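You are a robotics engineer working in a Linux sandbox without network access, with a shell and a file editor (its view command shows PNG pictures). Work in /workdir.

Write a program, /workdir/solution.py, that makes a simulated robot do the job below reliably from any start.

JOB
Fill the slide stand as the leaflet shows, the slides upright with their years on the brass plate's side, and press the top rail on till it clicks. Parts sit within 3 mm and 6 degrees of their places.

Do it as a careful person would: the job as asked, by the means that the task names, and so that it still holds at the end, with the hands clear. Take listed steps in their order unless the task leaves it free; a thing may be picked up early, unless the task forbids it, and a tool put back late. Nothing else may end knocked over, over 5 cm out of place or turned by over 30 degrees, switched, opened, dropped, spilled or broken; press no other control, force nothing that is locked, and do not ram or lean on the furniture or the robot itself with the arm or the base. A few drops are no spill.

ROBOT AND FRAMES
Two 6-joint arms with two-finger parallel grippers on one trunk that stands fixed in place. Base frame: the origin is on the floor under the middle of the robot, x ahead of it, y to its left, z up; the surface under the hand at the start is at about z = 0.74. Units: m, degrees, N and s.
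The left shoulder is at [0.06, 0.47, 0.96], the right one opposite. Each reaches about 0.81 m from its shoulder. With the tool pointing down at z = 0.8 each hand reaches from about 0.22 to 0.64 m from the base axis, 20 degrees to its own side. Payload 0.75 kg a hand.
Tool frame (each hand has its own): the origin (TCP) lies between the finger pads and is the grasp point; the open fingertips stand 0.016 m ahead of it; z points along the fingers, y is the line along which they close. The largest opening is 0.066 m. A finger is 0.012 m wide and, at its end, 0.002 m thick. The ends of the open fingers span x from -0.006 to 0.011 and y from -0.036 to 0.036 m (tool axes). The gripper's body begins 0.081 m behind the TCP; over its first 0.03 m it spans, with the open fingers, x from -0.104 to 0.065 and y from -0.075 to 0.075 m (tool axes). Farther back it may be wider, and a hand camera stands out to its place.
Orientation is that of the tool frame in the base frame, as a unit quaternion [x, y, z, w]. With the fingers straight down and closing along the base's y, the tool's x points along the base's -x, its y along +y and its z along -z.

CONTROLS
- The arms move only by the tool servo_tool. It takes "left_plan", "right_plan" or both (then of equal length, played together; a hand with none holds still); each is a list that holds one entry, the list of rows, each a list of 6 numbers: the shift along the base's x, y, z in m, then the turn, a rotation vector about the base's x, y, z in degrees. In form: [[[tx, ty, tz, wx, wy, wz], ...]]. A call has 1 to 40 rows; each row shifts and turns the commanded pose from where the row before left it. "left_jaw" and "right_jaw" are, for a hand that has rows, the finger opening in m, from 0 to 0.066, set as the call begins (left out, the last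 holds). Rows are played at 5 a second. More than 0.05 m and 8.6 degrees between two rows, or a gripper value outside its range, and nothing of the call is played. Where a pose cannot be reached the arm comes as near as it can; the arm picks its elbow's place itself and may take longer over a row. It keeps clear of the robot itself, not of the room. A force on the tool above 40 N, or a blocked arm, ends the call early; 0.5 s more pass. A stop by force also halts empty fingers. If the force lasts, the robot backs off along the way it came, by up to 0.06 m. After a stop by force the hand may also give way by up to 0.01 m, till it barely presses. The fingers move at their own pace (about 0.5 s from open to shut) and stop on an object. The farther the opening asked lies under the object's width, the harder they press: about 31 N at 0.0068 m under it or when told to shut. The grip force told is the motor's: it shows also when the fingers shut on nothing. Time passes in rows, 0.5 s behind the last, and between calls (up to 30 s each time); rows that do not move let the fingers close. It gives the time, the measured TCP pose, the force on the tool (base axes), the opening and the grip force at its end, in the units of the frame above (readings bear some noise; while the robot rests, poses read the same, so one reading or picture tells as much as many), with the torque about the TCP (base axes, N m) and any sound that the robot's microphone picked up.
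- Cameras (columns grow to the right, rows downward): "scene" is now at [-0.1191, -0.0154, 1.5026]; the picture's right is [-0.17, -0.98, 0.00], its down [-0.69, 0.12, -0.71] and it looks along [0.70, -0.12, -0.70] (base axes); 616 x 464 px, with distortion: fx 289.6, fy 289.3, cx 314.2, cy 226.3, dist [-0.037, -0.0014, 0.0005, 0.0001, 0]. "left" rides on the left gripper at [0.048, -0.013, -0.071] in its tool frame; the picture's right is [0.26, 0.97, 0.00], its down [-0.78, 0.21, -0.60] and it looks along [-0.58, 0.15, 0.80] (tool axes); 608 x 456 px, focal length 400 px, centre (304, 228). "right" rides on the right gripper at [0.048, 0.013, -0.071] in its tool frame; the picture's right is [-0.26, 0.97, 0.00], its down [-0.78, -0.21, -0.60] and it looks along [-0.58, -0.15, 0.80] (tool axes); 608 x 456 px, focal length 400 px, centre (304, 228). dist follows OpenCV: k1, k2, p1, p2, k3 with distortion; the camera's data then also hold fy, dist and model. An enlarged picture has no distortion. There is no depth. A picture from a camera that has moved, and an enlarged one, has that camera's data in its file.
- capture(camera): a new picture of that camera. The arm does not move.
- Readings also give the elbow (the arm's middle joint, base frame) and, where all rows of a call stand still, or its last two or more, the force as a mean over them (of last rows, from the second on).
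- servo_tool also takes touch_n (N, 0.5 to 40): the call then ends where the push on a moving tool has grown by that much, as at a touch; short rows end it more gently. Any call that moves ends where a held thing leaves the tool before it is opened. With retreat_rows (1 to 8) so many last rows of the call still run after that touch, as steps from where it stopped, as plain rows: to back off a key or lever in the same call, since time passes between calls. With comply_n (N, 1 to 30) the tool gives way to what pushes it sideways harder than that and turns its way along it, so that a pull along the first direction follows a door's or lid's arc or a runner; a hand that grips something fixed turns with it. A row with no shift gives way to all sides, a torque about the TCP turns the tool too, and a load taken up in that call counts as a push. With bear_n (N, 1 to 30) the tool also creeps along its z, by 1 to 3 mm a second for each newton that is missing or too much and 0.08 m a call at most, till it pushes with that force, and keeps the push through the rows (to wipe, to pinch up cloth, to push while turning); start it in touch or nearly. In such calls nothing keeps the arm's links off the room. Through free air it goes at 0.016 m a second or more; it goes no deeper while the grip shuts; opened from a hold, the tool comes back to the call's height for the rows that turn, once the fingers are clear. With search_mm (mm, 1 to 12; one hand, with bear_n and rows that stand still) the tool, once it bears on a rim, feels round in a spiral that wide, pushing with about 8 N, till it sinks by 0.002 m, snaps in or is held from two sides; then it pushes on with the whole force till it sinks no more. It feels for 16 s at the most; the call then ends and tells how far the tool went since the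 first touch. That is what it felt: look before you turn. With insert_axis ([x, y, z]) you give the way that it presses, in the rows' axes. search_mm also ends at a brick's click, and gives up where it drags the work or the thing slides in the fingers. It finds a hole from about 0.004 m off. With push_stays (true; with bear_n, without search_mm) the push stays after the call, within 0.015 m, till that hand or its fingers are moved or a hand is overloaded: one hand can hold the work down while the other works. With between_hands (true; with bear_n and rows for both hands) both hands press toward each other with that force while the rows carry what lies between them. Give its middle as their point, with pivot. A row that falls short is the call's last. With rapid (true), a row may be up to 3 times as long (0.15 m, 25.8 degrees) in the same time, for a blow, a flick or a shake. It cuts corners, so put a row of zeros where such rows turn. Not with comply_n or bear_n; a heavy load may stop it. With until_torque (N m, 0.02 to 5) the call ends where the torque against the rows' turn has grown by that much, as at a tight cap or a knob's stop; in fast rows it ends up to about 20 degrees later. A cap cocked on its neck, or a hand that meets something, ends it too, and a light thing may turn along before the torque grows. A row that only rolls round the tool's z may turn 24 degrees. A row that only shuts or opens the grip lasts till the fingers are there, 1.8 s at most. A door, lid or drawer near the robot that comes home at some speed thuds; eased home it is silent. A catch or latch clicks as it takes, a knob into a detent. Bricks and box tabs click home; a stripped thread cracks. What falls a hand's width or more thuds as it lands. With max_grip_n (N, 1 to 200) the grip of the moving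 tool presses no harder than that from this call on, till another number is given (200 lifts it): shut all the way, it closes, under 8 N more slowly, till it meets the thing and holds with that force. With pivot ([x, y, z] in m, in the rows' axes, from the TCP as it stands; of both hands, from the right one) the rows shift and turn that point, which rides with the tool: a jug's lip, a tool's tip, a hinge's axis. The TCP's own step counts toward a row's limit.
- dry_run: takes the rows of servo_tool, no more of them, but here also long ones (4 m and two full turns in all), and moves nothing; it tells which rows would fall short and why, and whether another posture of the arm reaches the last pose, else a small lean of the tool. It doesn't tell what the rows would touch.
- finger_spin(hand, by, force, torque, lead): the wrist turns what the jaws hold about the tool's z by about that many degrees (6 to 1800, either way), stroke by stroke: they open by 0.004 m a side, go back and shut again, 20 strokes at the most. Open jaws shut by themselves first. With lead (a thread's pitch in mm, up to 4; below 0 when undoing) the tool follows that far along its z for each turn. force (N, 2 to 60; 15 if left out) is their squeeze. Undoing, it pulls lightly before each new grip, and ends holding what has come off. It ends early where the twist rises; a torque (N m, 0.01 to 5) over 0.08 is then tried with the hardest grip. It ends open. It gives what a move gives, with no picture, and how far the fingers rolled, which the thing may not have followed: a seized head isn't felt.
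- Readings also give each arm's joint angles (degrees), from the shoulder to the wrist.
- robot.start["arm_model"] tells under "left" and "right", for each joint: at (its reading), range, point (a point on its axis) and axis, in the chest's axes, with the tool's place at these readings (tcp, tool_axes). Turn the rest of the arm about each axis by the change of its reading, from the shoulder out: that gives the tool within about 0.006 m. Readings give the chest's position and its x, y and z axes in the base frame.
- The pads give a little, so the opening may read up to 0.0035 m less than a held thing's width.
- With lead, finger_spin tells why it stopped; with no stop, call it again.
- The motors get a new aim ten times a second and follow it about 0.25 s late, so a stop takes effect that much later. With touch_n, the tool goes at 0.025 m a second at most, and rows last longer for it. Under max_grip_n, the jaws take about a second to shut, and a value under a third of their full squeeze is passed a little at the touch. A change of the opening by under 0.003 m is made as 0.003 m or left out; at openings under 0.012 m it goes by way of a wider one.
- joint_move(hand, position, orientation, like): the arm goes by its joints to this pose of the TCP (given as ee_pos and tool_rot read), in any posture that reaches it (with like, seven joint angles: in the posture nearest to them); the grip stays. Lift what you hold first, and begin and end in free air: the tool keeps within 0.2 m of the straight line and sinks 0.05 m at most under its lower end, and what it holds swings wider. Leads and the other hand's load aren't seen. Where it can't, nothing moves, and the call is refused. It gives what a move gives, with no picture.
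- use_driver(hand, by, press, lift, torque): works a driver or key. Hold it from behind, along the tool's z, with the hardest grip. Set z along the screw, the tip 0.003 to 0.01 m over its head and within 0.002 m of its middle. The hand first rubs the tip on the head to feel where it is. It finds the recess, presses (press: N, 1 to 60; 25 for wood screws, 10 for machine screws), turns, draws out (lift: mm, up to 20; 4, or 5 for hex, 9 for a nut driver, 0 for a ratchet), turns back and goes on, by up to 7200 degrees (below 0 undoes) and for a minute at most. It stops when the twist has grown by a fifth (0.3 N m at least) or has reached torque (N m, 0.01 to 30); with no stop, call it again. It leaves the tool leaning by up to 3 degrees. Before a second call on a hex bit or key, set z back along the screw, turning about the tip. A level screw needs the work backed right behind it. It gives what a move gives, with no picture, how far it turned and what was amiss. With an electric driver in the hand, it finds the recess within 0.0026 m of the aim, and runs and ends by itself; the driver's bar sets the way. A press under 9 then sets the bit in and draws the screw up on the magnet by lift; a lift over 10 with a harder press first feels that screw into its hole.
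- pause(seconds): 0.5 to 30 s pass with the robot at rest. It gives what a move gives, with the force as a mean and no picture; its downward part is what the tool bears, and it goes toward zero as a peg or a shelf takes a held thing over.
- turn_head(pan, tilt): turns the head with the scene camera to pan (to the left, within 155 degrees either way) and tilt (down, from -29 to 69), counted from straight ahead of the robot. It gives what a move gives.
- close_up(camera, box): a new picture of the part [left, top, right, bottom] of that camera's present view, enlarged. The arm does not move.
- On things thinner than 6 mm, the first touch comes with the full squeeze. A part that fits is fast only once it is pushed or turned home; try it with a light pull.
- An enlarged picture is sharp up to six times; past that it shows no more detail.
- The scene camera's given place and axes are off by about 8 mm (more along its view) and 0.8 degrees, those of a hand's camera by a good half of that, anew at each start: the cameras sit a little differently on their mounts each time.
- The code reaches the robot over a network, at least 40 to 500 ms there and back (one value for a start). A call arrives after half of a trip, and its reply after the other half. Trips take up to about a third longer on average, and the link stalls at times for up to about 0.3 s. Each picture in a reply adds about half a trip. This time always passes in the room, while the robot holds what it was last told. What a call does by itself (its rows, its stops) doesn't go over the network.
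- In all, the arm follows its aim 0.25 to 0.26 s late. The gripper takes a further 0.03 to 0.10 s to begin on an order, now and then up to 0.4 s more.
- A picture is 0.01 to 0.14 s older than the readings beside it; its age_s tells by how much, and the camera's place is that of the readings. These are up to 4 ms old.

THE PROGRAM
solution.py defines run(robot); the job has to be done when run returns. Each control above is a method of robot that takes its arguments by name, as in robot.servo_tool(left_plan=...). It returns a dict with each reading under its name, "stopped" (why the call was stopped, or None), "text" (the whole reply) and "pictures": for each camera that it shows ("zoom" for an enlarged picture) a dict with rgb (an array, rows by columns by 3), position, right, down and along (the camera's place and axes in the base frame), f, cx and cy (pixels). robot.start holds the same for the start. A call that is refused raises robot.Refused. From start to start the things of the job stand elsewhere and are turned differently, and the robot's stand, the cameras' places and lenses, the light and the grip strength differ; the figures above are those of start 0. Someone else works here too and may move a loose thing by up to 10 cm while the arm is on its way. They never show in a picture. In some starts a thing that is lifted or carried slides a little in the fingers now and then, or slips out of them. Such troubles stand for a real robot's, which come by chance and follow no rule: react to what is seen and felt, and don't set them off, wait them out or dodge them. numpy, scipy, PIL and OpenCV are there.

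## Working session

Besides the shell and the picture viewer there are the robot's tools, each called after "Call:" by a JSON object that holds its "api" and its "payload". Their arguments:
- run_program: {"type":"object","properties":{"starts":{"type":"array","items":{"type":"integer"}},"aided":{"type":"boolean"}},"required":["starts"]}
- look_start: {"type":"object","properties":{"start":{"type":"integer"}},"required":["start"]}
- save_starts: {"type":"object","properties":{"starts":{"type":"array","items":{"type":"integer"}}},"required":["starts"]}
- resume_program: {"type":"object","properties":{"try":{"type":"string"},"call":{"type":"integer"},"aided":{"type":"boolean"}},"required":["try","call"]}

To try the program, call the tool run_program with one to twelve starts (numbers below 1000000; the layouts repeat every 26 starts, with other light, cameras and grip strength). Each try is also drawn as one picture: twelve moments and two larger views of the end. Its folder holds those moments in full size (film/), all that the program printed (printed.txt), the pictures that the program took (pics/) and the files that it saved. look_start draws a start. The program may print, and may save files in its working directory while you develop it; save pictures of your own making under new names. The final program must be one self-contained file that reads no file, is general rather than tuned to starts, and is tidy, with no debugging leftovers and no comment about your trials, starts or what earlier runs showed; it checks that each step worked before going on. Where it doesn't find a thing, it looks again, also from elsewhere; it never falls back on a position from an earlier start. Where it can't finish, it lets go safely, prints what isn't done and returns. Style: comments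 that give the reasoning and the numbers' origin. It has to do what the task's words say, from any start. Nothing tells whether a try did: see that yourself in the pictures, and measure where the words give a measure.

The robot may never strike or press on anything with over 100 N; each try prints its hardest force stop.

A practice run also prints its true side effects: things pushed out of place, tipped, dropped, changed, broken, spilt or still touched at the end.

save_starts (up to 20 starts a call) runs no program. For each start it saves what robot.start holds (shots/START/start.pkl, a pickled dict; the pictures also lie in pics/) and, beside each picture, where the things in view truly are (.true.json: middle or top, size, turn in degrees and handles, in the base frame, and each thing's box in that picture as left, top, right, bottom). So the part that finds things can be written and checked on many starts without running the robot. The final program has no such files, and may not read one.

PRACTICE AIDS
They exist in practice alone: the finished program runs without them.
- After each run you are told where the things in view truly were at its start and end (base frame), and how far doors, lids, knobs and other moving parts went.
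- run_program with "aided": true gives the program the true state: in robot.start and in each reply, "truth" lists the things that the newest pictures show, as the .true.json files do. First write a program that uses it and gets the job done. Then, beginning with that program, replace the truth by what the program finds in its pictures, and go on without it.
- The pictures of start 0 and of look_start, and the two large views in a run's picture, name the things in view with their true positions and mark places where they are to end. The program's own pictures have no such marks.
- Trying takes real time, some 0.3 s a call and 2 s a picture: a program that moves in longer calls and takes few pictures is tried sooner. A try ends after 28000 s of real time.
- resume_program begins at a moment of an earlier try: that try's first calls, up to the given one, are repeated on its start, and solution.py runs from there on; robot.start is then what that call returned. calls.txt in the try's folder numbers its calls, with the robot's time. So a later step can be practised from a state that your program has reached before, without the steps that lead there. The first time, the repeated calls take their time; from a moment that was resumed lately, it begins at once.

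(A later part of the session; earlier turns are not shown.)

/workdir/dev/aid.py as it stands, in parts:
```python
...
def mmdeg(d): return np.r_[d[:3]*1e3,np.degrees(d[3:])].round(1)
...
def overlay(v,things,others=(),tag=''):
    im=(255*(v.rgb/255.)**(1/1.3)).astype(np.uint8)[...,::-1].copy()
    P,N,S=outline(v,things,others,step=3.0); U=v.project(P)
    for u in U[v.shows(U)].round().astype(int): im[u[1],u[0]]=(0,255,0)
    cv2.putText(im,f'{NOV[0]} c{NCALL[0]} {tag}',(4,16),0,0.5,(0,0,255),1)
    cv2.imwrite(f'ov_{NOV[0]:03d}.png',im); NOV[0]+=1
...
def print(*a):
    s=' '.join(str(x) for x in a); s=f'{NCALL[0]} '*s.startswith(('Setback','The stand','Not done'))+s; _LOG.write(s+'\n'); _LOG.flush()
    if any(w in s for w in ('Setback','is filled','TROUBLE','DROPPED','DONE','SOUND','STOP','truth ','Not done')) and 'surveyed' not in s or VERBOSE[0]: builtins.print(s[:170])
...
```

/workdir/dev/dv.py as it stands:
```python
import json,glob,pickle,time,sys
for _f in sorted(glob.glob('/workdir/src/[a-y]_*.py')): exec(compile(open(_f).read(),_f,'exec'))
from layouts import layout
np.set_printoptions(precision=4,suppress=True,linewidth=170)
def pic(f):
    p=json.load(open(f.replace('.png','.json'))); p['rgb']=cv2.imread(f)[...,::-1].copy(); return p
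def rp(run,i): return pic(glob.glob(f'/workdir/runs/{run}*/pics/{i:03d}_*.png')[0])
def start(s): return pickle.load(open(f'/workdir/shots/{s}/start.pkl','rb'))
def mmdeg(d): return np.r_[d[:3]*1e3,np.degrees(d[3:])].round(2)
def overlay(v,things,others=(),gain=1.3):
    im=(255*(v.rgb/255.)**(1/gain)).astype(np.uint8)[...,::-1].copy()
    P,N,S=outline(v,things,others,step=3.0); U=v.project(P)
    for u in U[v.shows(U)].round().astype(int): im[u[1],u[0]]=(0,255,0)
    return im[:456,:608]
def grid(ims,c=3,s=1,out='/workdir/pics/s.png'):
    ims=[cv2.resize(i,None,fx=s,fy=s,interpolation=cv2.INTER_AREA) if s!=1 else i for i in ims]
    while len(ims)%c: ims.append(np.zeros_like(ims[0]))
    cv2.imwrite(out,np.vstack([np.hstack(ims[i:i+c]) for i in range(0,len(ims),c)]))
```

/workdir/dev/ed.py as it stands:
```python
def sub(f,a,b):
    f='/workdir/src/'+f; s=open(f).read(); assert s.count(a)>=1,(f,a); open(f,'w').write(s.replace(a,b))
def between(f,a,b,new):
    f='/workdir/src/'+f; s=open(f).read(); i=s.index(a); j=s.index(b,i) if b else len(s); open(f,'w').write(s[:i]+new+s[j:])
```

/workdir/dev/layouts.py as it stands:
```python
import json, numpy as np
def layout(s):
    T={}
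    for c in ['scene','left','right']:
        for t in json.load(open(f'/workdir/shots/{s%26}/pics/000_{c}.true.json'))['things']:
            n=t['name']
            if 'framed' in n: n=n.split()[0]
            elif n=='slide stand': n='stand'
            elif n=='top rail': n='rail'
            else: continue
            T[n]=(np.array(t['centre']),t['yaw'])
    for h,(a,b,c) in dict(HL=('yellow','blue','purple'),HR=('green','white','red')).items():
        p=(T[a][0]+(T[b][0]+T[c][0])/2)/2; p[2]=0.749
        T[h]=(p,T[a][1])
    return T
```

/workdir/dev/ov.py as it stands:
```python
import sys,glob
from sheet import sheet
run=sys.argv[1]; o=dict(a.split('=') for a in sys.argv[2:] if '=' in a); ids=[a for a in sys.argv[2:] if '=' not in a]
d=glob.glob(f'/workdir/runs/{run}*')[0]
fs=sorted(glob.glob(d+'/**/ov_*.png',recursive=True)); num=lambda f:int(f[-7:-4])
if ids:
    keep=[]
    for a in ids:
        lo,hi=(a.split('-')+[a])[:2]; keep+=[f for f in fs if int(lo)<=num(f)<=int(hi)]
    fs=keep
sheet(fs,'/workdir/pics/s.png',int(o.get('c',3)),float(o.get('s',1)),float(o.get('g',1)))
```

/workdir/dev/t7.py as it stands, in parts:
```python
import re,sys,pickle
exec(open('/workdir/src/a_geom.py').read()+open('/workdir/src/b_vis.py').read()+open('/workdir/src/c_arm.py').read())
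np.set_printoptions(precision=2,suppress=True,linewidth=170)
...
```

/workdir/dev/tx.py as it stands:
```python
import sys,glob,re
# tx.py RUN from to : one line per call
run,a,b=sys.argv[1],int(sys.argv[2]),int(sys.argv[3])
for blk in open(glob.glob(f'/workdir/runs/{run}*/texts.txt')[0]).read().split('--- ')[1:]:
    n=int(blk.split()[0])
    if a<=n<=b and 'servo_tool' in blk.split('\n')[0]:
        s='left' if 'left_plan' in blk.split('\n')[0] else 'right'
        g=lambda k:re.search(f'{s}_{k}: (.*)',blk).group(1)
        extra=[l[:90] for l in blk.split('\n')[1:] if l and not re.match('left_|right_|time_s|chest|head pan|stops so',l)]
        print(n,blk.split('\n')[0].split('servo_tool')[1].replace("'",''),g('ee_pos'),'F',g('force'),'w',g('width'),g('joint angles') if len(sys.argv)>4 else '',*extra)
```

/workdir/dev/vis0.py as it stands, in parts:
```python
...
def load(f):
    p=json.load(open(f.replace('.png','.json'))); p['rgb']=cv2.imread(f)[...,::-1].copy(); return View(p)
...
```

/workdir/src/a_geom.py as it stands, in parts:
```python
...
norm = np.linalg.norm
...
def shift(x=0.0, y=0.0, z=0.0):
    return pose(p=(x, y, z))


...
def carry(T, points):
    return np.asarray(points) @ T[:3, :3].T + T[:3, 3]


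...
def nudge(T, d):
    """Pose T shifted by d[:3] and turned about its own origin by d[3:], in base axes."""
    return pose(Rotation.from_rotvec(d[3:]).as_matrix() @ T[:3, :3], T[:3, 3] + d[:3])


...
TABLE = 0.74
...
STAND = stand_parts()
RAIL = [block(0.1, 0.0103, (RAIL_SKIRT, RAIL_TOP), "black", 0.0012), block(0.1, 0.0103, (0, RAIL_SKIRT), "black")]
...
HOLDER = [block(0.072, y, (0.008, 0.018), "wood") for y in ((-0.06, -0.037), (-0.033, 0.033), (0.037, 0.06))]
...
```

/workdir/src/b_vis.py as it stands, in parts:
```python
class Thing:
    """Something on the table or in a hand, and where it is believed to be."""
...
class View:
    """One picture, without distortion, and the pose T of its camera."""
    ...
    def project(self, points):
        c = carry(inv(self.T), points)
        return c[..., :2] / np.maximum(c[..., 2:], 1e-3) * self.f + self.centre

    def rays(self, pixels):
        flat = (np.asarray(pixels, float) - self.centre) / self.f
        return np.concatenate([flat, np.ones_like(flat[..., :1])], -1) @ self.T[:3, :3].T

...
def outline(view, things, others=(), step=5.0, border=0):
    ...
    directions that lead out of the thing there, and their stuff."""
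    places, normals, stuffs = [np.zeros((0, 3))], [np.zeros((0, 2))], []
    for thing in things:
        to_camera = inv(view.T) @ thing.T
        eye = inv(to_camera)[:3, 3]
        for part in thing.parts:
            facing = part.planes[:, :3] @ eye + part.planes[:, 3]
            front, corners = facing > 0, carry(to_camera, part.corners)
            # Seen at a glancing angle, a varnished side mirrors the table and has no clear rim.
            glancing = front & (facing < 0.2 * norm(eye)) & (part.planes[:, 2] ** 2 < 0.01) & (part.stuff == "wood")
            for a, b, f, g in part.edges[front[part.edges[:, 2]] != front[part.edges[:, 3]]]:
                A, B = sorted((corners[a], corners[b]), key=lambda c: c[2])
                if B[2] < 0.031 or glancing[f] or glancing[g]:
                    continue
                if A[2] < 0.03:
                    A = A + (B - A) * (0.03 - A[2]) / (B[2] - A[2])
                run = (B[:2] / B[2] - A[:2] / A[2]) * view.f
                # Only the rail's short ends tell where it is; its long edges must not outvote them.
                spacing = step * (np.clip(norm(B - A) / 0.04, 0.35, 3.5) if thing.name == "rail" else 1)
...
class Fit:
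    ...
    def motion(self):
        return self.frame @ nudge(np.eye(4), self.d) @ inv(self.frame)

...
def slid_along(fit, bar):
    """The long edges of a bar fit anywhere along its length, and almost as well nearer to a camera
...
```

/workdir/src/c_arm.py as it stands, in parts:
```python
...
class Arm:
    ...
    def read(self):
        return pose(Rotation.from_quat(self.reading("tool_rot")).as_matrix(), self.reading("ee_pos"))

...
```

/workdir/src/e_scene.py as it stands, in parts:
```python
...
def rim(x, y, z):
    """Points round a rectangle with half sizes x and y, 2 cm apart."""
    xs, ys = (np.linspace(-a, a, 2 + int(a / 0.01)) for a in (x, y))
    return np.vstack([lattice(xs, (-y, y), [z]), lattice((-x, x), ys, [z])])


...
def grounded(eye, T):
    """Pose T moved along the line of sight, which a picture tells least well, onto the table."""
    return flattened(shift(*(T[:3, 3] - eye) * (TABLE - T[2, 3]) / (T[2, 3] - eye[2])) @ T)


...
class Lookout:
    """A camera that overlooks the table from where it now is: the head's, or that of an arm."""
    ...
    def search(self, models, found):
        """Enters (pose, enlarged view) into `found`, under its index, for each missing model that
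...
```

```bash
cd /workdir; python3 dev/tx.py 033_start125 154 164 j | cut -c1-170; sed -n 1,16p runs/033_start125/log.txt | cut -c1-220; echo; sed -n 1,16p runs/033_start134/log.txt | cut -c1-220; grep -c "survey" runs/033*/log.txt
```

```text
154  {left_plan: 34, left_jaw: 0.066} [0.5757, 0.0824, 0.8321] F [-4.0, 1.8, 3.1] w 0.0659 [31.0, 55.3, 0.0, 49.3, 23.7, 55.8, 129.0] left joints allow a turn about the t
156  {left_plan: 5} [0.5844, 0.0685, 0.7922] F [-18.8, 11.0, 3.6] w 0.0659 [31.7, 63.3, 0.0, 41.2, 23.7, 55.4, 128.9] left joints allow a turn about the tool's z of: [300
158  {left_plan: 3, left_jaw: 0.066} [0.5873, 0.0583, 0.7804] F [-21.6, 13.6, 2.7] w 0.0659 [32.4, 67.8, 0.0, 34.3, 22.8, 57.5, 130.4] left joints allow a turn about the 
159  {left_plan: 3} [0.5847, 0.0601, 0.77] F [7.7, -4.2, 1.2] w 0.0659 [32.4, 67.7, 0.0, 36.5, 23.1, 55.7, 129.9] left joints allow a turn about the tool's z of: [300.0, 
160  {left_plan: 3} [0.5856, 0.0574, 0.7727] F [-1.1, 0.8, 4.0] w 0.0659 [32.5, 67.8, 0.0, 35.9, 23.5, 55.7, 129.3] left joints allow a turn about the tool's z of: [300.0
161  {left_plan: 3} [0.5867, 0.0573, 0.7739] F [13.3, -8.0, -5.3] w 0.0659 [32.5, 68.0, 0.0, 35.4, 23.3, 56.0, 129.5] left joints allow a turn about the tool's z of: [300
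162  {left_plan: 3} [0.5876, 0.0562, 0.7762] F [6.6, -3.8, -3.5] w 0.0659 [32.5, 68.0, 0.0, 35.0, 23.3, 56.0, 129.5] left joints allow a turn about the tool's z of: [300.
163  {left_plan: 5} [0.583, 0.0597, 0.7743] F [8.9, -5.5, -8.8] w 0.0659 [32.5, 67.5, 0.0, 36.0, 23.0, 56.9, 130.1] left joints allow a turn about the tool's z of: [300.0
164  {left_plan: 3, left_jaw: 0.0} [0.5839, 0.0603, 0.7759] F [18.1, -10.4, -7.6] w 0.0 [32.5, 67.4, 0.0, 36.0, 22.6, 57.0, 130.6] left joints allow a turn about the tool
  8 ov0 survey stand 0.77/253 [-16.5  -0.4 -12.4  -0.6   0.2  -2.3]
  9 ov1 survey holder 0.66/130 [-9.8  3.3  8.1 -0.2 -0.8  7.3]
 10 ov2 survey holder 0.83/123 [ 5.4 -2.3  5.4 -0.5  0.5 13.3]
 11 ov3 survey rail 0.91/77 [ 1.1  4.4  7.6  0.   0.1 -2. ]
 13 ov4 locate stand 0.75/309 [-24.3   5.4  -6.2   2.6  -0.3   0. ]
 13 plate 1.0 7.499 0.196
 13 surveyed stand [ 0.377 -0.01 ] -6 holder [0.479 0.239] -63 holder [ 0.535 -0.273] -125 rail [0.565 0.018] 106 | truth stand [ 0.401 -0.015] -7 rail [0.601 0.012] 106
 13 shove stand left x -0.027 z-axis [ 0.  0. -1.] y-axis [0. 1. 0.] 7/7 [ 0.3774 -0.0104] -6 -> [0.3474 0.0796] -21
 16 ov5 locate stand 0.84/261 [25.2  1.  -0.2  0.6  0.6  1.7]
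 18 ov6 locate stand 0.85/302 [ 0.2 -0.4 -0.5 -0.   0.   0.1]
 22 dragged [0.35  0.079] -21
 28 ov7 survey stand 0.87/377 [ 6.4  4.6 14.1  1.8 -2.9  3. ]
 29 ov8 survey holder 0.65/128 [ 12.4  -1.2 -14.7   1.3   1.1  -8.5]
 30 ov9 survey holder 0.83/121 [ 4.1 -4.2 -7.3  1.5  2.6 -0.8]
 31 ov10 survey rail 0.92/84 [ 0.3 -6.6 -0.6  0.1 -0.2 -2.2]
 31 surveyed stand [0.344 0.08 ] -21 holder [0.48  0.238] -63 holder [ 0.536 -0.272] -125 rail [0.566 0.018] 106 | truth stand [0.373 0.074] -21 rail [0.601 0.012] 106

  8 ov0 survey stand 0.95/481 [ 0.9 -6.2 -4.6 -0.6  0.7 -1.4]
  9 ov1 survey holder 0.61/126 [-1.1  0.6  0.  -0.2  0.7 -1.7]
 10 ov2 survey holder 0.61/125 [ -2.4 -10.3  -8.3   0.4  -0.8   8.7]
 11 ov3 survey holder 0.34/176 [-10.1  12.4 -20.5   0.4   0.1  -0.5]
 12 ov4 survey holder 0.63/126 [-1.   0.7  0.1 -0.2  0.7 -1.8]
 13 ov5 survey holder 0.53/125 [-1.5 -9.9 -7.6  0.4 -0.7  8.6]
 14 ov6 survey holder 0.34/176 [-10.6  12.9 -20.1   0.3   0.1  -0.4]
 15 ov7 survey rail 1.00/89 [ -6.9 -11.8  -4.   -0.1   0.    2.2]
 17 ov8 locate stand 0.77/26 [-2.6 -1.5  0.5 -0.1  2.6  0. ]
 20 ov9 survey holder 0.81/152 [  2.2 -15.3  -6.6  -3.4   1.7  -4.5]
 21 ov10 survey holder 0.42/191 [20.1 34.9 -5.7 -0.2 -0.1 -1.1]
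 22 ov11 survey holder 0.42/115 [-5.8 -1.1 -5.7  0.4  0.  -5.4]
 23 ov12 survey holder 0.51/102 [-40.7   1.9  46.4   0.7  -1.   -2.3]
 25 ov13 locate stand 0.73/285 [ 1.1  1.7 -3.4  1.5  3.8  3.2]
 28 ov14 survey holder 0.78/189 [-1.2  3.   1.7 -0.  -0.3 -1.6]
 28 plate 1.0 11.954 0.163
runs/033_start125/log.txt:51
runs/033_start126/log.txt:24
runs/033_start127/log.txt:28
runs/033_start130/log.txt:32
runs/033_start131/log.txt:44
runs/033_start132/log.txt:24
runs/033_start133/log.txt:23
runs/033_start134/log.txt:42
runs/033_start135/log.txt:23
runs/033_start136/log.txt:44
runs/033_start137/log.txt:32
runs/033_start138/log.txt:28
```

```bash
cd /workdir/dev; python3 ov.py 033_start125 0-11 c=4 s=0.62
```

```text
(no output)
```

View /workdir/pics/s.png

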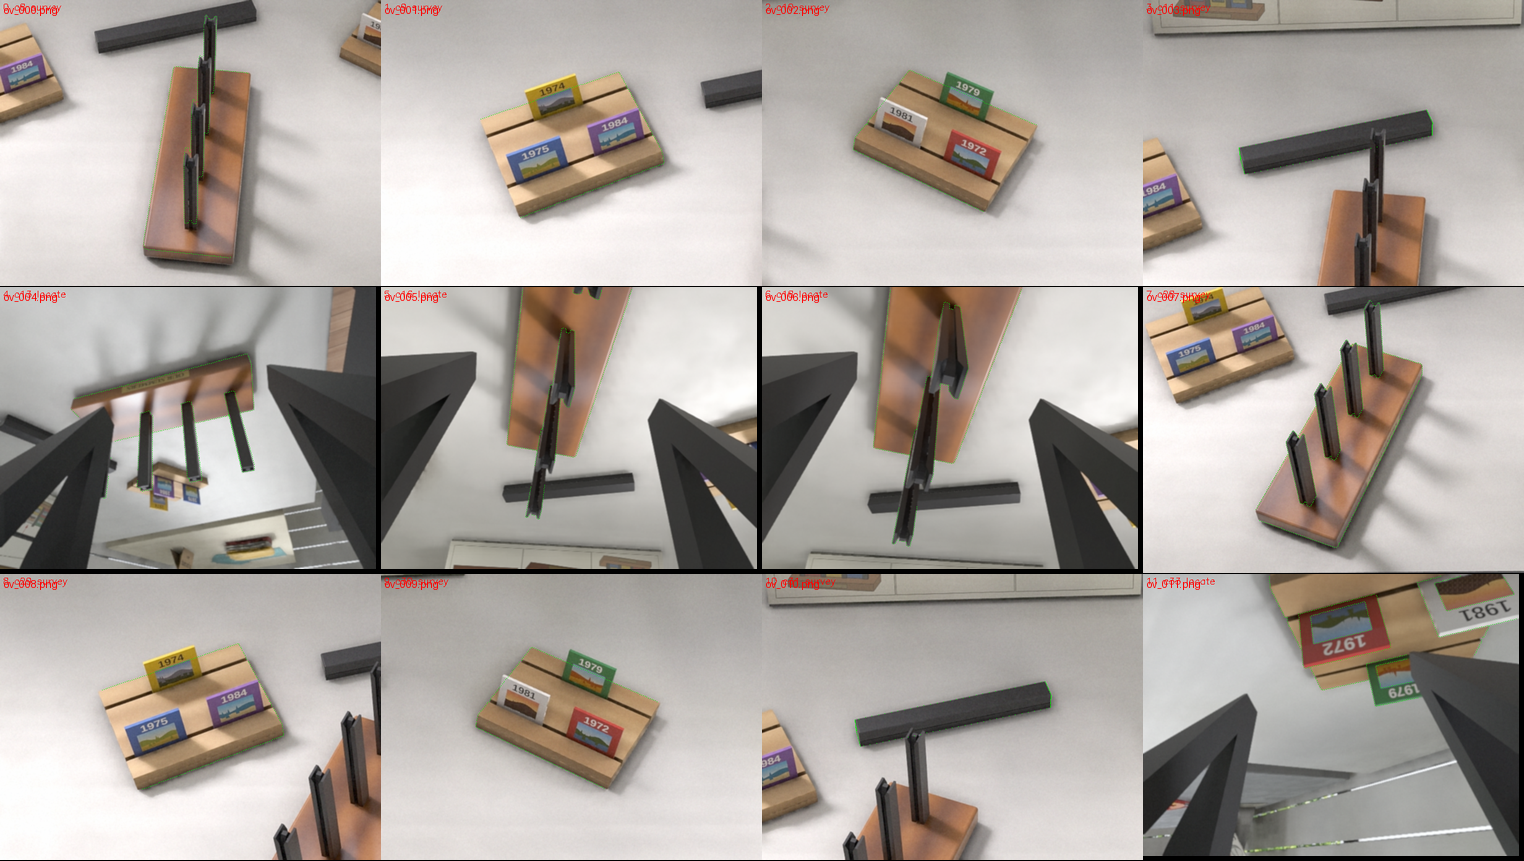

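```bash
cd /workdir; cat runs/02[2-9]*/log.txt runs/03*/log.txt | grep " felt " | awk '{printf "%.0f ",$3}'; echo; python3 - <<'E'
import pickle
s=pickle.load(open('/workdir/shots/0/start.pkl','rb'))
for j in s['arm_model']['left']['joints'] if 'joints' in s['arm_model']['left'] else s['arm_model']['left']: print(j if isinstance(j,str) else j['range'])
E
ls runs/033_start134/pics | head -24; head -14 runs/033_start134/calls.txt | cut -c1-150; cd dev; python3 ov.py 033_start134 1 2 9 14 c=2 s=1.2
```

```text
2 2 3 3 9 3 5 3 -1 6 4 5 3 17 19 0 2 4 1 19 2 5 -0 6 2 1 5 3 6 5 2 3 6 6 1 -0 3 2 3 2 5 3 0 2 3 5 2 32 6 7 1 7 0 -0 2 6 1 10 4 0 2 6 1 0 -0 0 -0 0 0 2 2 4 -1 -1 2 1 2 5 4 4 5 6 1 4 4 4 5 7 1 3 6 -0 6 2 3 -0 0 2 -2 3 26 -18 2 -1 -0 1 -0 5 4 2 7 -4 -1 3 0 0 -2 -2 1 1 3 -0 1 -2 -0 1 4 5 3 -3 6 1 -4 7 7 0 -0 2 1 1 -1 -0 22 19 12 21 17 3 4 -0 5 2 1 2 1 -5 5 1 1 6 5 6 3 3 2 -0 3 5 -1 -0 1 0 5 3 
at
range
point
axis
slides
tcp
tool_axes
000_left.json
000_left.png
000_right.json
000_right.png
000_scene.json
000_scene.png
004_left.json
004_left.png
005_right.json
005_right.png
007_scene.json
007_scene.png
008_zoom.json
008_zoom.png
009_zoom.json
009_zoom.png
010_zoom.json
010_zoom.png
011_zoom.json
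011_zoom.png
012_zoom.json
012_zoom.png
014_zoom.json
014_zoom.png
1 2.3 s servo_tool
2 5.8 s servo_tool
3 5.9 s capture
4 6.7 s capture
5 8.5 s turn_head
6 8.6 s capture
7 8.9 s close_up
8 9.4 s close_up
9 10.6 s close_up
10 12.2 s close_up
11 13.9 s close_up
12 15.8 s close_up
13 17.4 s close_up
14 19.2 s close_up
```

View /workdir/pics/s.png

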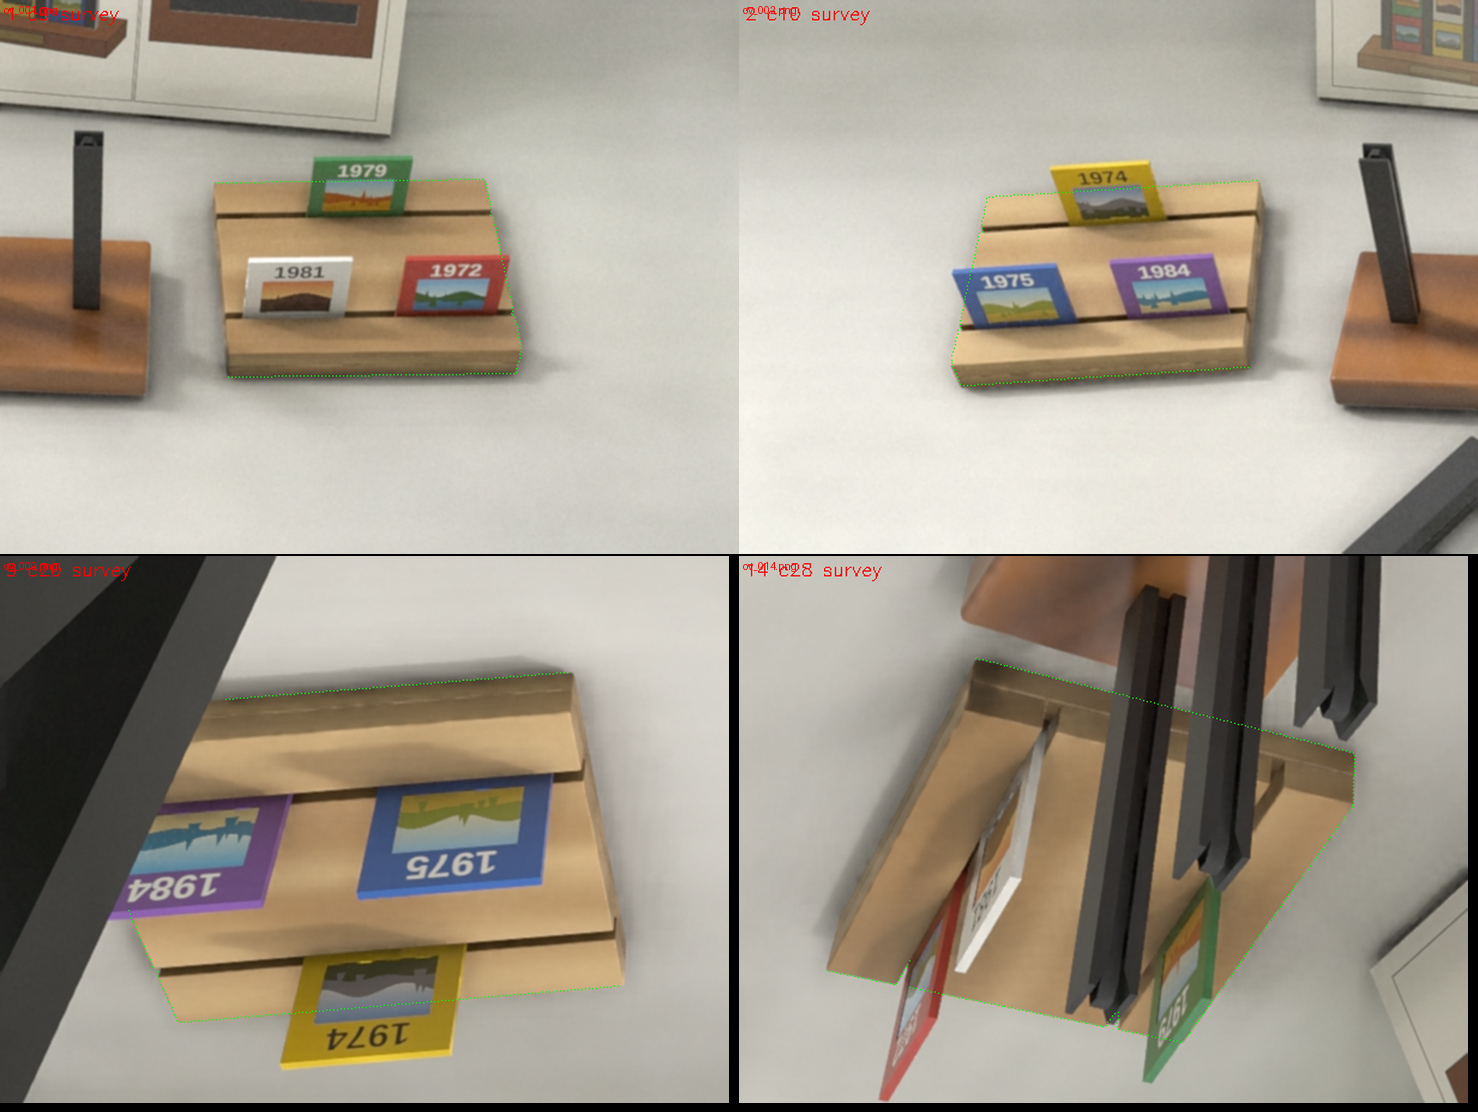

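```bash
cd /workdir/dev; cat > sv.py <<'E'
"""Replays the head's first survey of recorded runs; saves raw fits."""
import sys,os
os.environ['OMP_NUM_THREADS']=os.environ['OPENBLAS_NUM_THREADS']='1'
exec(open('/workdir/dev/dv.py').read()); cv2.setNumThreads(1)
class FakeLink:
    def __init__(s,d):
        fs=sorted(glob.glob(d+'/pics/*.png')); s.z=[]; s.scene=None
        for f in fs:
            if int(f.split('/')[-1][:3])==0: continue
            if f.endswith('scene.png') and s.scene is None: s.scene=pic(f)
            elif f.endswith('zoom.png') and s.scene is not None: s.z.append(pic(f))
            elif s.z: break
            if len(s.z)>8: break
        s.full=View(s.scene,np.zeros(3))
        s.key=[]
        for p in s.z:
            v=View(p,np.zeros(3)); c=v.T[:3,3]+v.rays(np.array([[0,0],v.size]))
            s.key.append(s.full.project(c).ravel())
    def call(s,control,camera=None,box=None):
        if control=='capture': return dict(pictures=dict(scene=s.scene))
        return dict(pictures=dict(zoom=s.z[np.argmin([np.abs(k-box).sum() for k in s.key])]))
RUNS=[]
for d in sorted(glob.glob('/workdir/runs/0[1-9][0-9]_*'),reverse=True):
    n=int(d.split('start')[1])
    if int(d.split('/')[-1][:3])>=18 and n not in [r[1] for r in RUNS] and glob.glob(d+'/pics/00[5-9]_zoom.png'): RUNS.append((d,n))
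LOG=[]
def trace(tag,v,f): LOG.append(f'{f.things[0].name[0]}{f.share:.2f}/{f.points}')
RAW=[]
_lev=levelling
def levelling(eye,poses,*a): RAW.append((eye,poses,*a)); return _lev(eye,poses,*a)
def errors(poses,n):
    L=layout(n); out=[]
    for i,T in poses.items():
        names=(['stand'],['HL','HR'],['HL','HR'],['rail'])[i]
        out.append(min((T[:2,3]-L[k][0][:2] for k in names),key=norm))
    return np.array(out)*1e3
def one(r):
    d,n=r; LOG.clear(); RAW.clear(); t=time.process_time()
    lo=Lookout(FakeLink(d)); found={}
    st,h,ra=([Thing(*k,np.eye(4))] for k in (("stand",STAND),("holder",HOLDER),("rail",RAIL)))
    lo.search([st,h,h,ra],found)
    e=errors({i:f[0] for i,f in found.items()},n)
    return n,RAW[0],list(found),f'{n:4d} {" ".join(LOG):70s} err {norm(e,axis=1).round().astype(int)} {time.process_time()-t:.0f}s'
if __name__=='__main__':
    import multiprocessing as mp
    runs=[r for r in RUNS if len(sys.argv)<2 or str(r[1]) in sys.argv[1:]]
    with mp.Pool(2) as p: R=p.map(one,runs,1)
    for r in R: print(r[3])
    pickle.dump([r[:3] for r in R],open('/tmp/raw.pkl','wb'))
E
time python3 sv.py
```

```text
 138 s0.94/604 h0.88/194 h0.70/155 r0.99/106                                err [12 14 10  9] 4s
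 137 s0.86/502 h0.94/212 h0.88/201 r0.99/111                                err [8 7 9 9] 2s
 136 s0.89/446 h0.83/175 h0.82/136 r0.99/100                                err [ 9 10  7  7] 2s
 135 s0.98/429 h0.86/143 h0.67/132 r0.99/99                                 err [7 8 6 5] 3s
 134 s0.95/481 h0.61/126 h0.61/125 h0.34/176 h0.61/126 h0.61/125 h0.34/176 r1.00/89 err [5 4] 10s
 133 s0.99/438 h0.86/117 h0.87/158 r0.98/87                                 err [4 6 7 6] 2s
 132 s0.96/474 h0.89/179 h0.89/175 r0.91/80                                 err [10 10  9  9] 2s
 131 s0.96/424 h0.79/170 h0.59/134 h0.30/106 h0.51/114 r0.94/94             err [14 13 12] 7s
 130 s0.98/436 h0.86/228 h0.91/159 r1.00/107                                err [ 8  5 11  8] 3s
 127 s0.92/427 h0.79/170 h0.75/163 r0.88/72                                 err [12 16 10 13] 4s
 126 s0.94/490 h0.68/142 h0.89/142 r0.99/102                                err [19 17 21 17] 3s
 125 s0.77/253 h0.66/130 h0.83/123 r0.91/77                                 err [24 37 30 37] 5s
  23 s0.88/443 h0.83/178 h0.69/174 r0.90/79                                 err [ 5  3  9 10] 3s
  21 s0.75/302 h0.76/135 h0.78/138 r0.88/85                                 err [9 6 8 7] 7s
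   2 s0.95/477 h0.89/188 h0.86/181 r0.95/84                                 err [10 10  9 10] 2s
  12 s0.77/531 h0.80/196 h0.78/192 r0.94/114                                err [10 10 13 12] 8s
  10 s0.83/492 h0.60/126 h0.73/124 h0.60/126 h0.32/132 h0.11/114 r1.00/72   err [14 14 15] 9s
   5 s0.98/429 h0.83/151 h0.78/140 r0.99/103                                err [ 7 10  3  5] 3s
  13 s0.97/419 h0.90/192 h0.77/171 r0.92/99                                 err [7 6 8 8] 3s
  24 s0.88/452 h0.78/166 h0.72/127 r0.99/99                                 err [21 22 28 20] 4s
  14 s0.94/433 h0.78/145 h0.90/170 r0.99/97                                 err [16 12 17 14] 3s
 128 s0.93/428 h0.88/121 h0.85/156 r0.98/97                                 err [20 22 23 15] 2s
 124 s0.88/465 h0.70/126 h0.65/164 r0.98/93                                 err [5 8 5 5] 4s
 123 s0.91/468 h0.84/157 h0.80/133 r0.99/99                                 err [7 7 7 6] 3s
 122 s0.93/460 h0.85/176 h0.72/152 r0.92/118                                err [ 9 11  8  7] 3s
 121 s0.96/606 h0.83/220 h0.76/158 r0.91/95                                 err [3 5 2 1] 3s
 120 s0.82/532 h0.85/187 h0.85/171 r0.99/88                                 err [14 14 12 13] 3s
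 119 s1.00/407 h0.95/165 h0.82/157 r1.00/86                                 err [ 9 10  9  7] 2s
 118 s0.97/447 h0.80/167 h0.90/201 r0.98/114                                err [14 15 14 13] 3s
 117 s0.98/421 h0.88/192 h0.76/164 r0.98/98                                 err [6 4 6 6] 4s
 116 s0.79/534 h0.81/197 h0.77/193 r0.89/106                                err [10 12 12 12] 6s
 115 s0.93/606 h0.87/210 h0.81/200 r0.95/93                                 err [17 20 13 14] 3s
 114 s0.85/524 h0.68/136 h0.70/134 r1.00/76                                 err [4 4 6 5] 4s
 113 s0.95/592 h0.83/163 h0.79/150 r0.99/118                                err [7 7 5 4] 3s
 112 s0.94/618 h0.81/159 h0.90/200 r0.99/108                                err [9 8 6 6] 2s
 111 s0.92/428 h0.82/177 h0.77/167 r0.99/93                                 err [ 9 11  8  8] 3s
 109 s0.98/449 h0.86/147 h0.69/136 r0.99/100                                err [11 11  9  8] 2s
 110 s0.88/521 h0.82/204 h0.81/161 r0.99/117                                err [ 8 10  6  7] 2s
 108 s0.93/460 h0.84/126 h0.73/126 r1.00/89                                 err [19 17 21 18] 3s
 107 s0.89/457 h0.87/157 h0.90/146 r0.99/107                                err [11 15 14 13] 2s
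 106 s0.94/486 h0.82/213 h0.89/196 r0.91/103                                err [10 12  9 11] 3s
 105 s0.99/443 h0.85/187 h0.85/150 r0.99/104                                err [ 8  7 11  6] 3s
 104 s0.98/448 h0.88/223 h0.88/156 r0.99/108                                err [17 14 20 16] 3s
 103 s0.94/261 h0.84/203 h0.85/189 r0.99/100                                err [12 16 13 13] 2s
 102 s0.91/428 h0.82/121 h0.86/153 r0.98/94                                 err [4 4 4 6] 3s
 101 s0.97/438 h0.87/174 h0.88/165 r0.96/73                                 err [1 2 2 2] 2s
real	1m24.433s
user	2m43.011s
sys	0m0.891s
```

```bash
cd /workdir/dev; cat > t35.py <<'E'
exec(open('/workdir/dev/dv.py').read())
R=pickle.load(open('/tmp/raw.pkl','rb'))
def lev(eye,poses,sz,st,sl,so):
    # unknown: two tilts and a lift; data: each thing's height, and its two slopes
    A,b=[np.diag([1/st,1/st,1/sl])],[np.zeros(3)]
    for k,T in enumerate(poses):
        r=T[:3,3]-eye; w=sz[min(k,1)]
        A.append(np.array([[r[1],-r[0],1]])/w); b.append([(TABLE-T[2,3])/w])
        if so: A.append(np.array([[0,1,0],[-1,0,0]])/so); b.append(-T[:2,2]/so)
    x=np.linalg.lstsq(np.vstack(A),np.concatenate(b),rcond=None)[0]
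    return shift(*eye)@nudge(np.eye(4),np.array([0,0,x[2],x[0],x[1],0]))@shift(*-eye),x
def score(f):
    E=[]
    for n,(eye,poses,*_),found in R:
        M=f(eye,poses); e2=carry(M,eye); L=layout(n); es=[]
        for k,T in enumerate(poses):
            G=grounded(e2,M@T); es.append(min(norm(G[:2,3]-L[m][0][:2]) for m in (['stand'] if k==0 else ['HL','HR'])))
        E.append(max(es)*1e3)
    E=np.array(E); return f'mean {E.mean():.1f} top {np.sort(E)[::-1][:6].round()}'
print('now',score(levelling)); print('none',score(lambda e,p:np.eye(4)))
r=np.radians
for sz in ((.003,.003),(.002,.005),(.004,.008)):
  for st,sl in ((r(.5),.005),(r(.5),.01),(r(.8),.008),(r(.3),.01)):
    for so in (0,r(1)): print(sz,round(np.degrees(st),1),sl,round(so,3),score(lambda e,p:lev(e,p,sz,st,sl,so)[0]))
E
python3 t35.py
```

```text
now mean 12.3 top [37. 28. 23. 21. 21. 20.]
none mean 17.5 top [43. 38. 36. 34. 29. 28.]
(0.003, 0.003) 0.5 0.005 0 mean 14.0 top [33. 28. 25. 24. 24. 23.]
(0.003, 0.003) 0.5 0.005 0.017 mean 13.0 top [29. 27. 23. 23. 22. 22.]
(0.003, 0.003) 0.5 0.01 0 mean 13.4 top [31. 27. 26. 24. 23. 23.]
(0.003, 0.003) 0.5 0.01 0.017 mean 12.4 top [27. 26. 24. 23. 22. 20.]
(0.003, 0.003) 0.8 0.008 0 mean 13.7 top [33. 24. 23. 23. 22. 22.]
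(0.003, 0.003) 0.8 0.008 0.017 mean 12.3 top [27. 24. 22. 22. 21. 20.]
(0.003, 0.003) 0.3 0.01 0 mean 13.9 top [31. 30. 30. 25. 24. 23.]
(0.003, 0.003) 0.3 0.01 0.017 mean 13.1 top [29. 29. 28. 24. 23. 21.]
(0.002, 0.005) 0.5 0.005 0 mean 15.1 top [40. 32. 28. 26. 25. 24.]
(0.002, 0.005) 0.5 0.005 0.017 mean 13.7 top [37. 29. 25. 23. 23. 22.]
(0.002, 0.005) 0.5 0.01 0 mean 14.3 top [35. 31. 30. 25. 24. 23.]
(0.002, 0.005) 0.5 0.01 0.017 mean 12.9 top [33. 27. 26. 23. 22. 21.]
(0.002, 0.005) 0.8 0.008 0 mean 14.6 top [34. 32. 26. 25. 24. 24.]
(0.002, 0.005) 0.8 0.008 0.017 mean 12.8 top [32. 26. 24. 22. 22. 21.]
(0.002, 0.005) 0.3 0.01 0 mean 14.7 top [37. 34. 30. 26. 25. 24.]
(0.002, 0.005) 0.3 0.01 0.017 mean 13.7 top [36. 31. 28. 24. 23. 22.]
(0.004, 0.008) 0.5 0.005 0 mean 15.1 top [39. 31. 31. 26. 24. 24.]
(0.004, 0.008) 0.5 0.005 0.017 mean 13.2 top [35. 27. 26. 23. 22. 22.]
(0.004, 0.008) 0.5 0.01 0 mean 14.7 top [37. 32. 30. 26. 24. 24.]
(0.004, 0.008) 0.5 0.01 0.017 mean 12.9 top [34. 27. 26. 23. 22. 20.]
(0.004, 0.008) 0.8 0.008 0 mean 14.9 top [37. 32. 28. 25. 25. 24.]
(0.004, 0.008) 0.8 0.008 0.017 mean 12.5 top [33. 26. 23. 23. 22. 21.]
(0.004, 0.008) 0.3 0.01 0 mean 14.9 top [37. 35. 30. 26. 26. 25.]
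(0.004, 0.008) 0.3 0.01 0.017 mean 13.8 top [35. 31. 28. 25. 24. 23.]
```

```bash
cd /workdir/dev; cat > p.py <<'E'
from ed import *
sub('b_vis.py','''            # Seen at a glancing angle, a varnished side mirrors the table and has no clear rim.
            glancing = front & (facing < 0.2 * norm(eye)) & (part.planes[:, 2] ** 2 < 0.01) & (part.stuff == "wood")
''','''            # Seen at a glancing angle, the stand's varnished side mirrors the table and has no clear rim.
            glancing = front & (facing < 0.2 * norm(eye)) & (part.planes[:, 2] ** 2 < 0.01) & (part is STAND[0])
''')
E
python3 p.py; python3 sv.py > /tmp/a.txt; awk '{print}' /tmp/a.txt | cut -c1-130 | sed 's/  */ /g' | grep -E "h0\.[0-6]|err \[[^]]*[2-9][0-9]"; python3 t35.py | sed -n '1p;8p'
```

```text
 134 s0.95/481 h0.67/159 h0.65/157 r1.00/89 err [ 9 9 11 8] 4s
 131 s0.96/424 h0.79/170 h0.63/166 r0.94/94 err [14 14 12 12] 3s
 125 s0.77/253 h0.77/195 h0.85/156 r0.91/77 err [29 41 36 43] 5s
 23 s0.88/443 h0.83/178 h0.69/174 r0.90/79 err [ 5 3 9 10] 3s
 21 s0.75/302 h0.79/170 h0.84/208 r0.88/85 err [21 23 21 22] 5s
 10 s0.83/492 h0.65/161 h0.78/157 r1.00/72 err [13 13 14 15] 4s
 124 s0.88/465 h0.76/158 h0.67/164 r0.98/93 err [3 3 3 4] 4s
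 115 s0.93/606 h0.87/210 h0.81/200 r0.95/93 err [17 20 13 14] 2s
 108 s0.93/460 h0.78/159 h0.77/159 r1.00/89 err [19 17 21 18] 4s
now mean 12.0 top [41. 23. 21. 20. 19. 19.]
(0.003, 0.003) 0.8 0.008 0.017 mean 12.0 top [27. 24. 22. 20. 20. 20.]
```

```bash
cd /workdir/dev; cat > t36.py <<'E'
exec(open('sv.py').read().split("if __name__")[0])
ims=[]
for d,n in RUNS:
    if n in (125,21,12):
        lo=Lookout(FakeLink(d)); F=[]; trace=lambda t,v,f:F.append((v,f))
        st=[Thing('stand',STAND,np.eye(4))]; lo.search([st],{})
        v,f=F[0]; g=slid_along(f,f.motion@f.things[0].T)
        for x in (f,g):
            print(n,x.share,x.points,x.score,mmdeg(x.d),(x.motion@x.things[0].T)[:3,3],layout(n)['stand'][0])
            ims.append(overlay(v,[Thing('stand',STAND,x.motion@x.things[0].T)])[:,150:460])
grid(ims,6,1)
im=cv2.imread('/workdir/pics/s.png'); cv2.imwrite('/workdir/pics/s.png',cv2.resize(im[:,:1240],None,fx=1.4,fy=1.4))
E
python3 t36.py
```

```text
125 0.766798418972332 253 87.81868166899359 [-16.53  -0.39 -12.41  -0.61   0.23  -2.32] [ 0.4405 -0.0008  0.7276] [ 0.401 -0.015  0.806]
125 0.766798418972332 253 87.81868166899359 [-16.53  -0.39 -12.41  -0.61   0.23  -2.32] [ 0.4405 -0.0008  0.7276] [ 0.401 -0.015  0.806]
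21 0.7516556291390728 302 84.85827390267906 [-16.19  -0.52 -17.77   0.31  -2.04  16.5 ] [ 0.3921 -0.0297  0.7222] [ 0.401 -0.015  0.806]
21 0.7516556291390728 302 84.85827390267906 [-16.19  -0.52 -17.77   0.31  -2.04  16.5 ] [ 0.3921 -0.0297  0.7222] [ 0.401 -0.015  0.806]
12 0.7664783427495292 531 188.71414026154602 [  2.97 -18.53 -16.49   0.12  -0.11   1.69] [0.3867 0.037  0.7235] [0.379 0.036 0.806]
12 0.7664783427495292 531 188.71414026154602 [  2.97 -18.53 -16.49   0.12  -0.11   1.69] [0.3867 0.037  0.7235] [0.379 0.036 0.806]
```

View /workdir/pics/s.png

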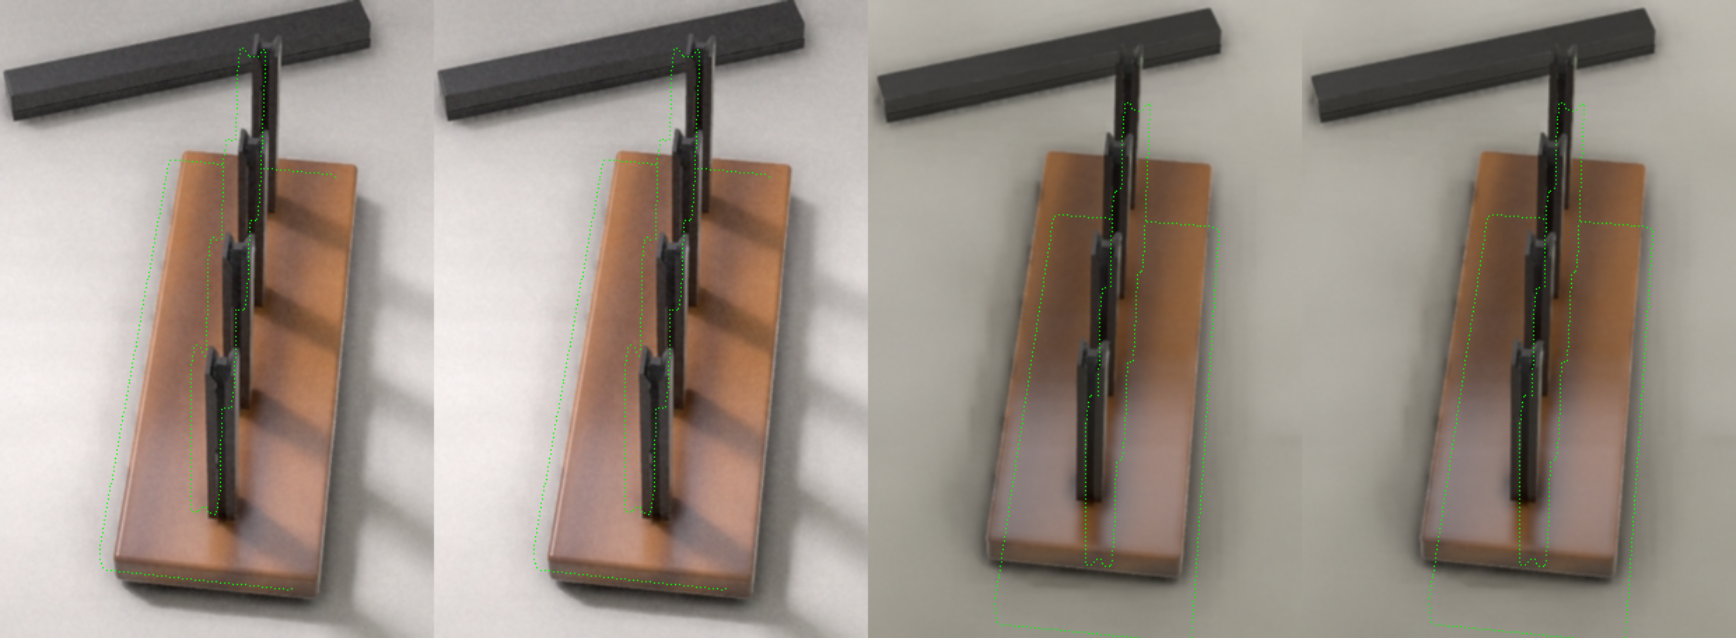

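```bash
cd /workdir/dev; sed -i 's/F.append((v,f))/F.append((v,f,v.T))/; s/v,f=F\[0\];/v,f,v.T=F[0];/' t36.py; python3 t36.py
```

```text
125 0.766798418972332 253 87.81868166899359 [-16.53  -0.39 -12.41  -0.61   0.23  -2.32] [ 0.4405 -0.0008  0.7276] [ 0.401 -0.015  0.806]
125 0.749034749034749 259 88.37939292425499 [ 2.49  1.68  7.28 -0.34  0.79 -2.27] [ 0.4214 -0.0015  0.7473] [ 0.401 -0.015  0.806]
21 0.7516556291390728 302 84.85827390267906 [-16.19  -0.52 -17.77   0.31  -2.04  16.5 ] [ 0.3921 -0.0297  0.7222] [ 0.401 -0.015  0.806]
21 0.7516556291390728 302 84.85827390267906 [-16.19  -0.52 -17.77   0.31  -2.04  16.5 ] [ 0.3921 -0.0297  0.7222] [ 0.401 -0.015  0.806]
12 0.7664783427495292 531 188.71414026154602 [  2.97 -18.53 -16.49   0.12  -0.11   1.69] [0.3867 0.037  0.7235] [0.379 0.036 0.806]
12 0.768361581920904 531 189.71822833642264 [  2.96 -18.52 -16.48   0.12  -0.11   1.69] [0.3867 0.037  0.7235] [0.379 0.036 0.806]
```

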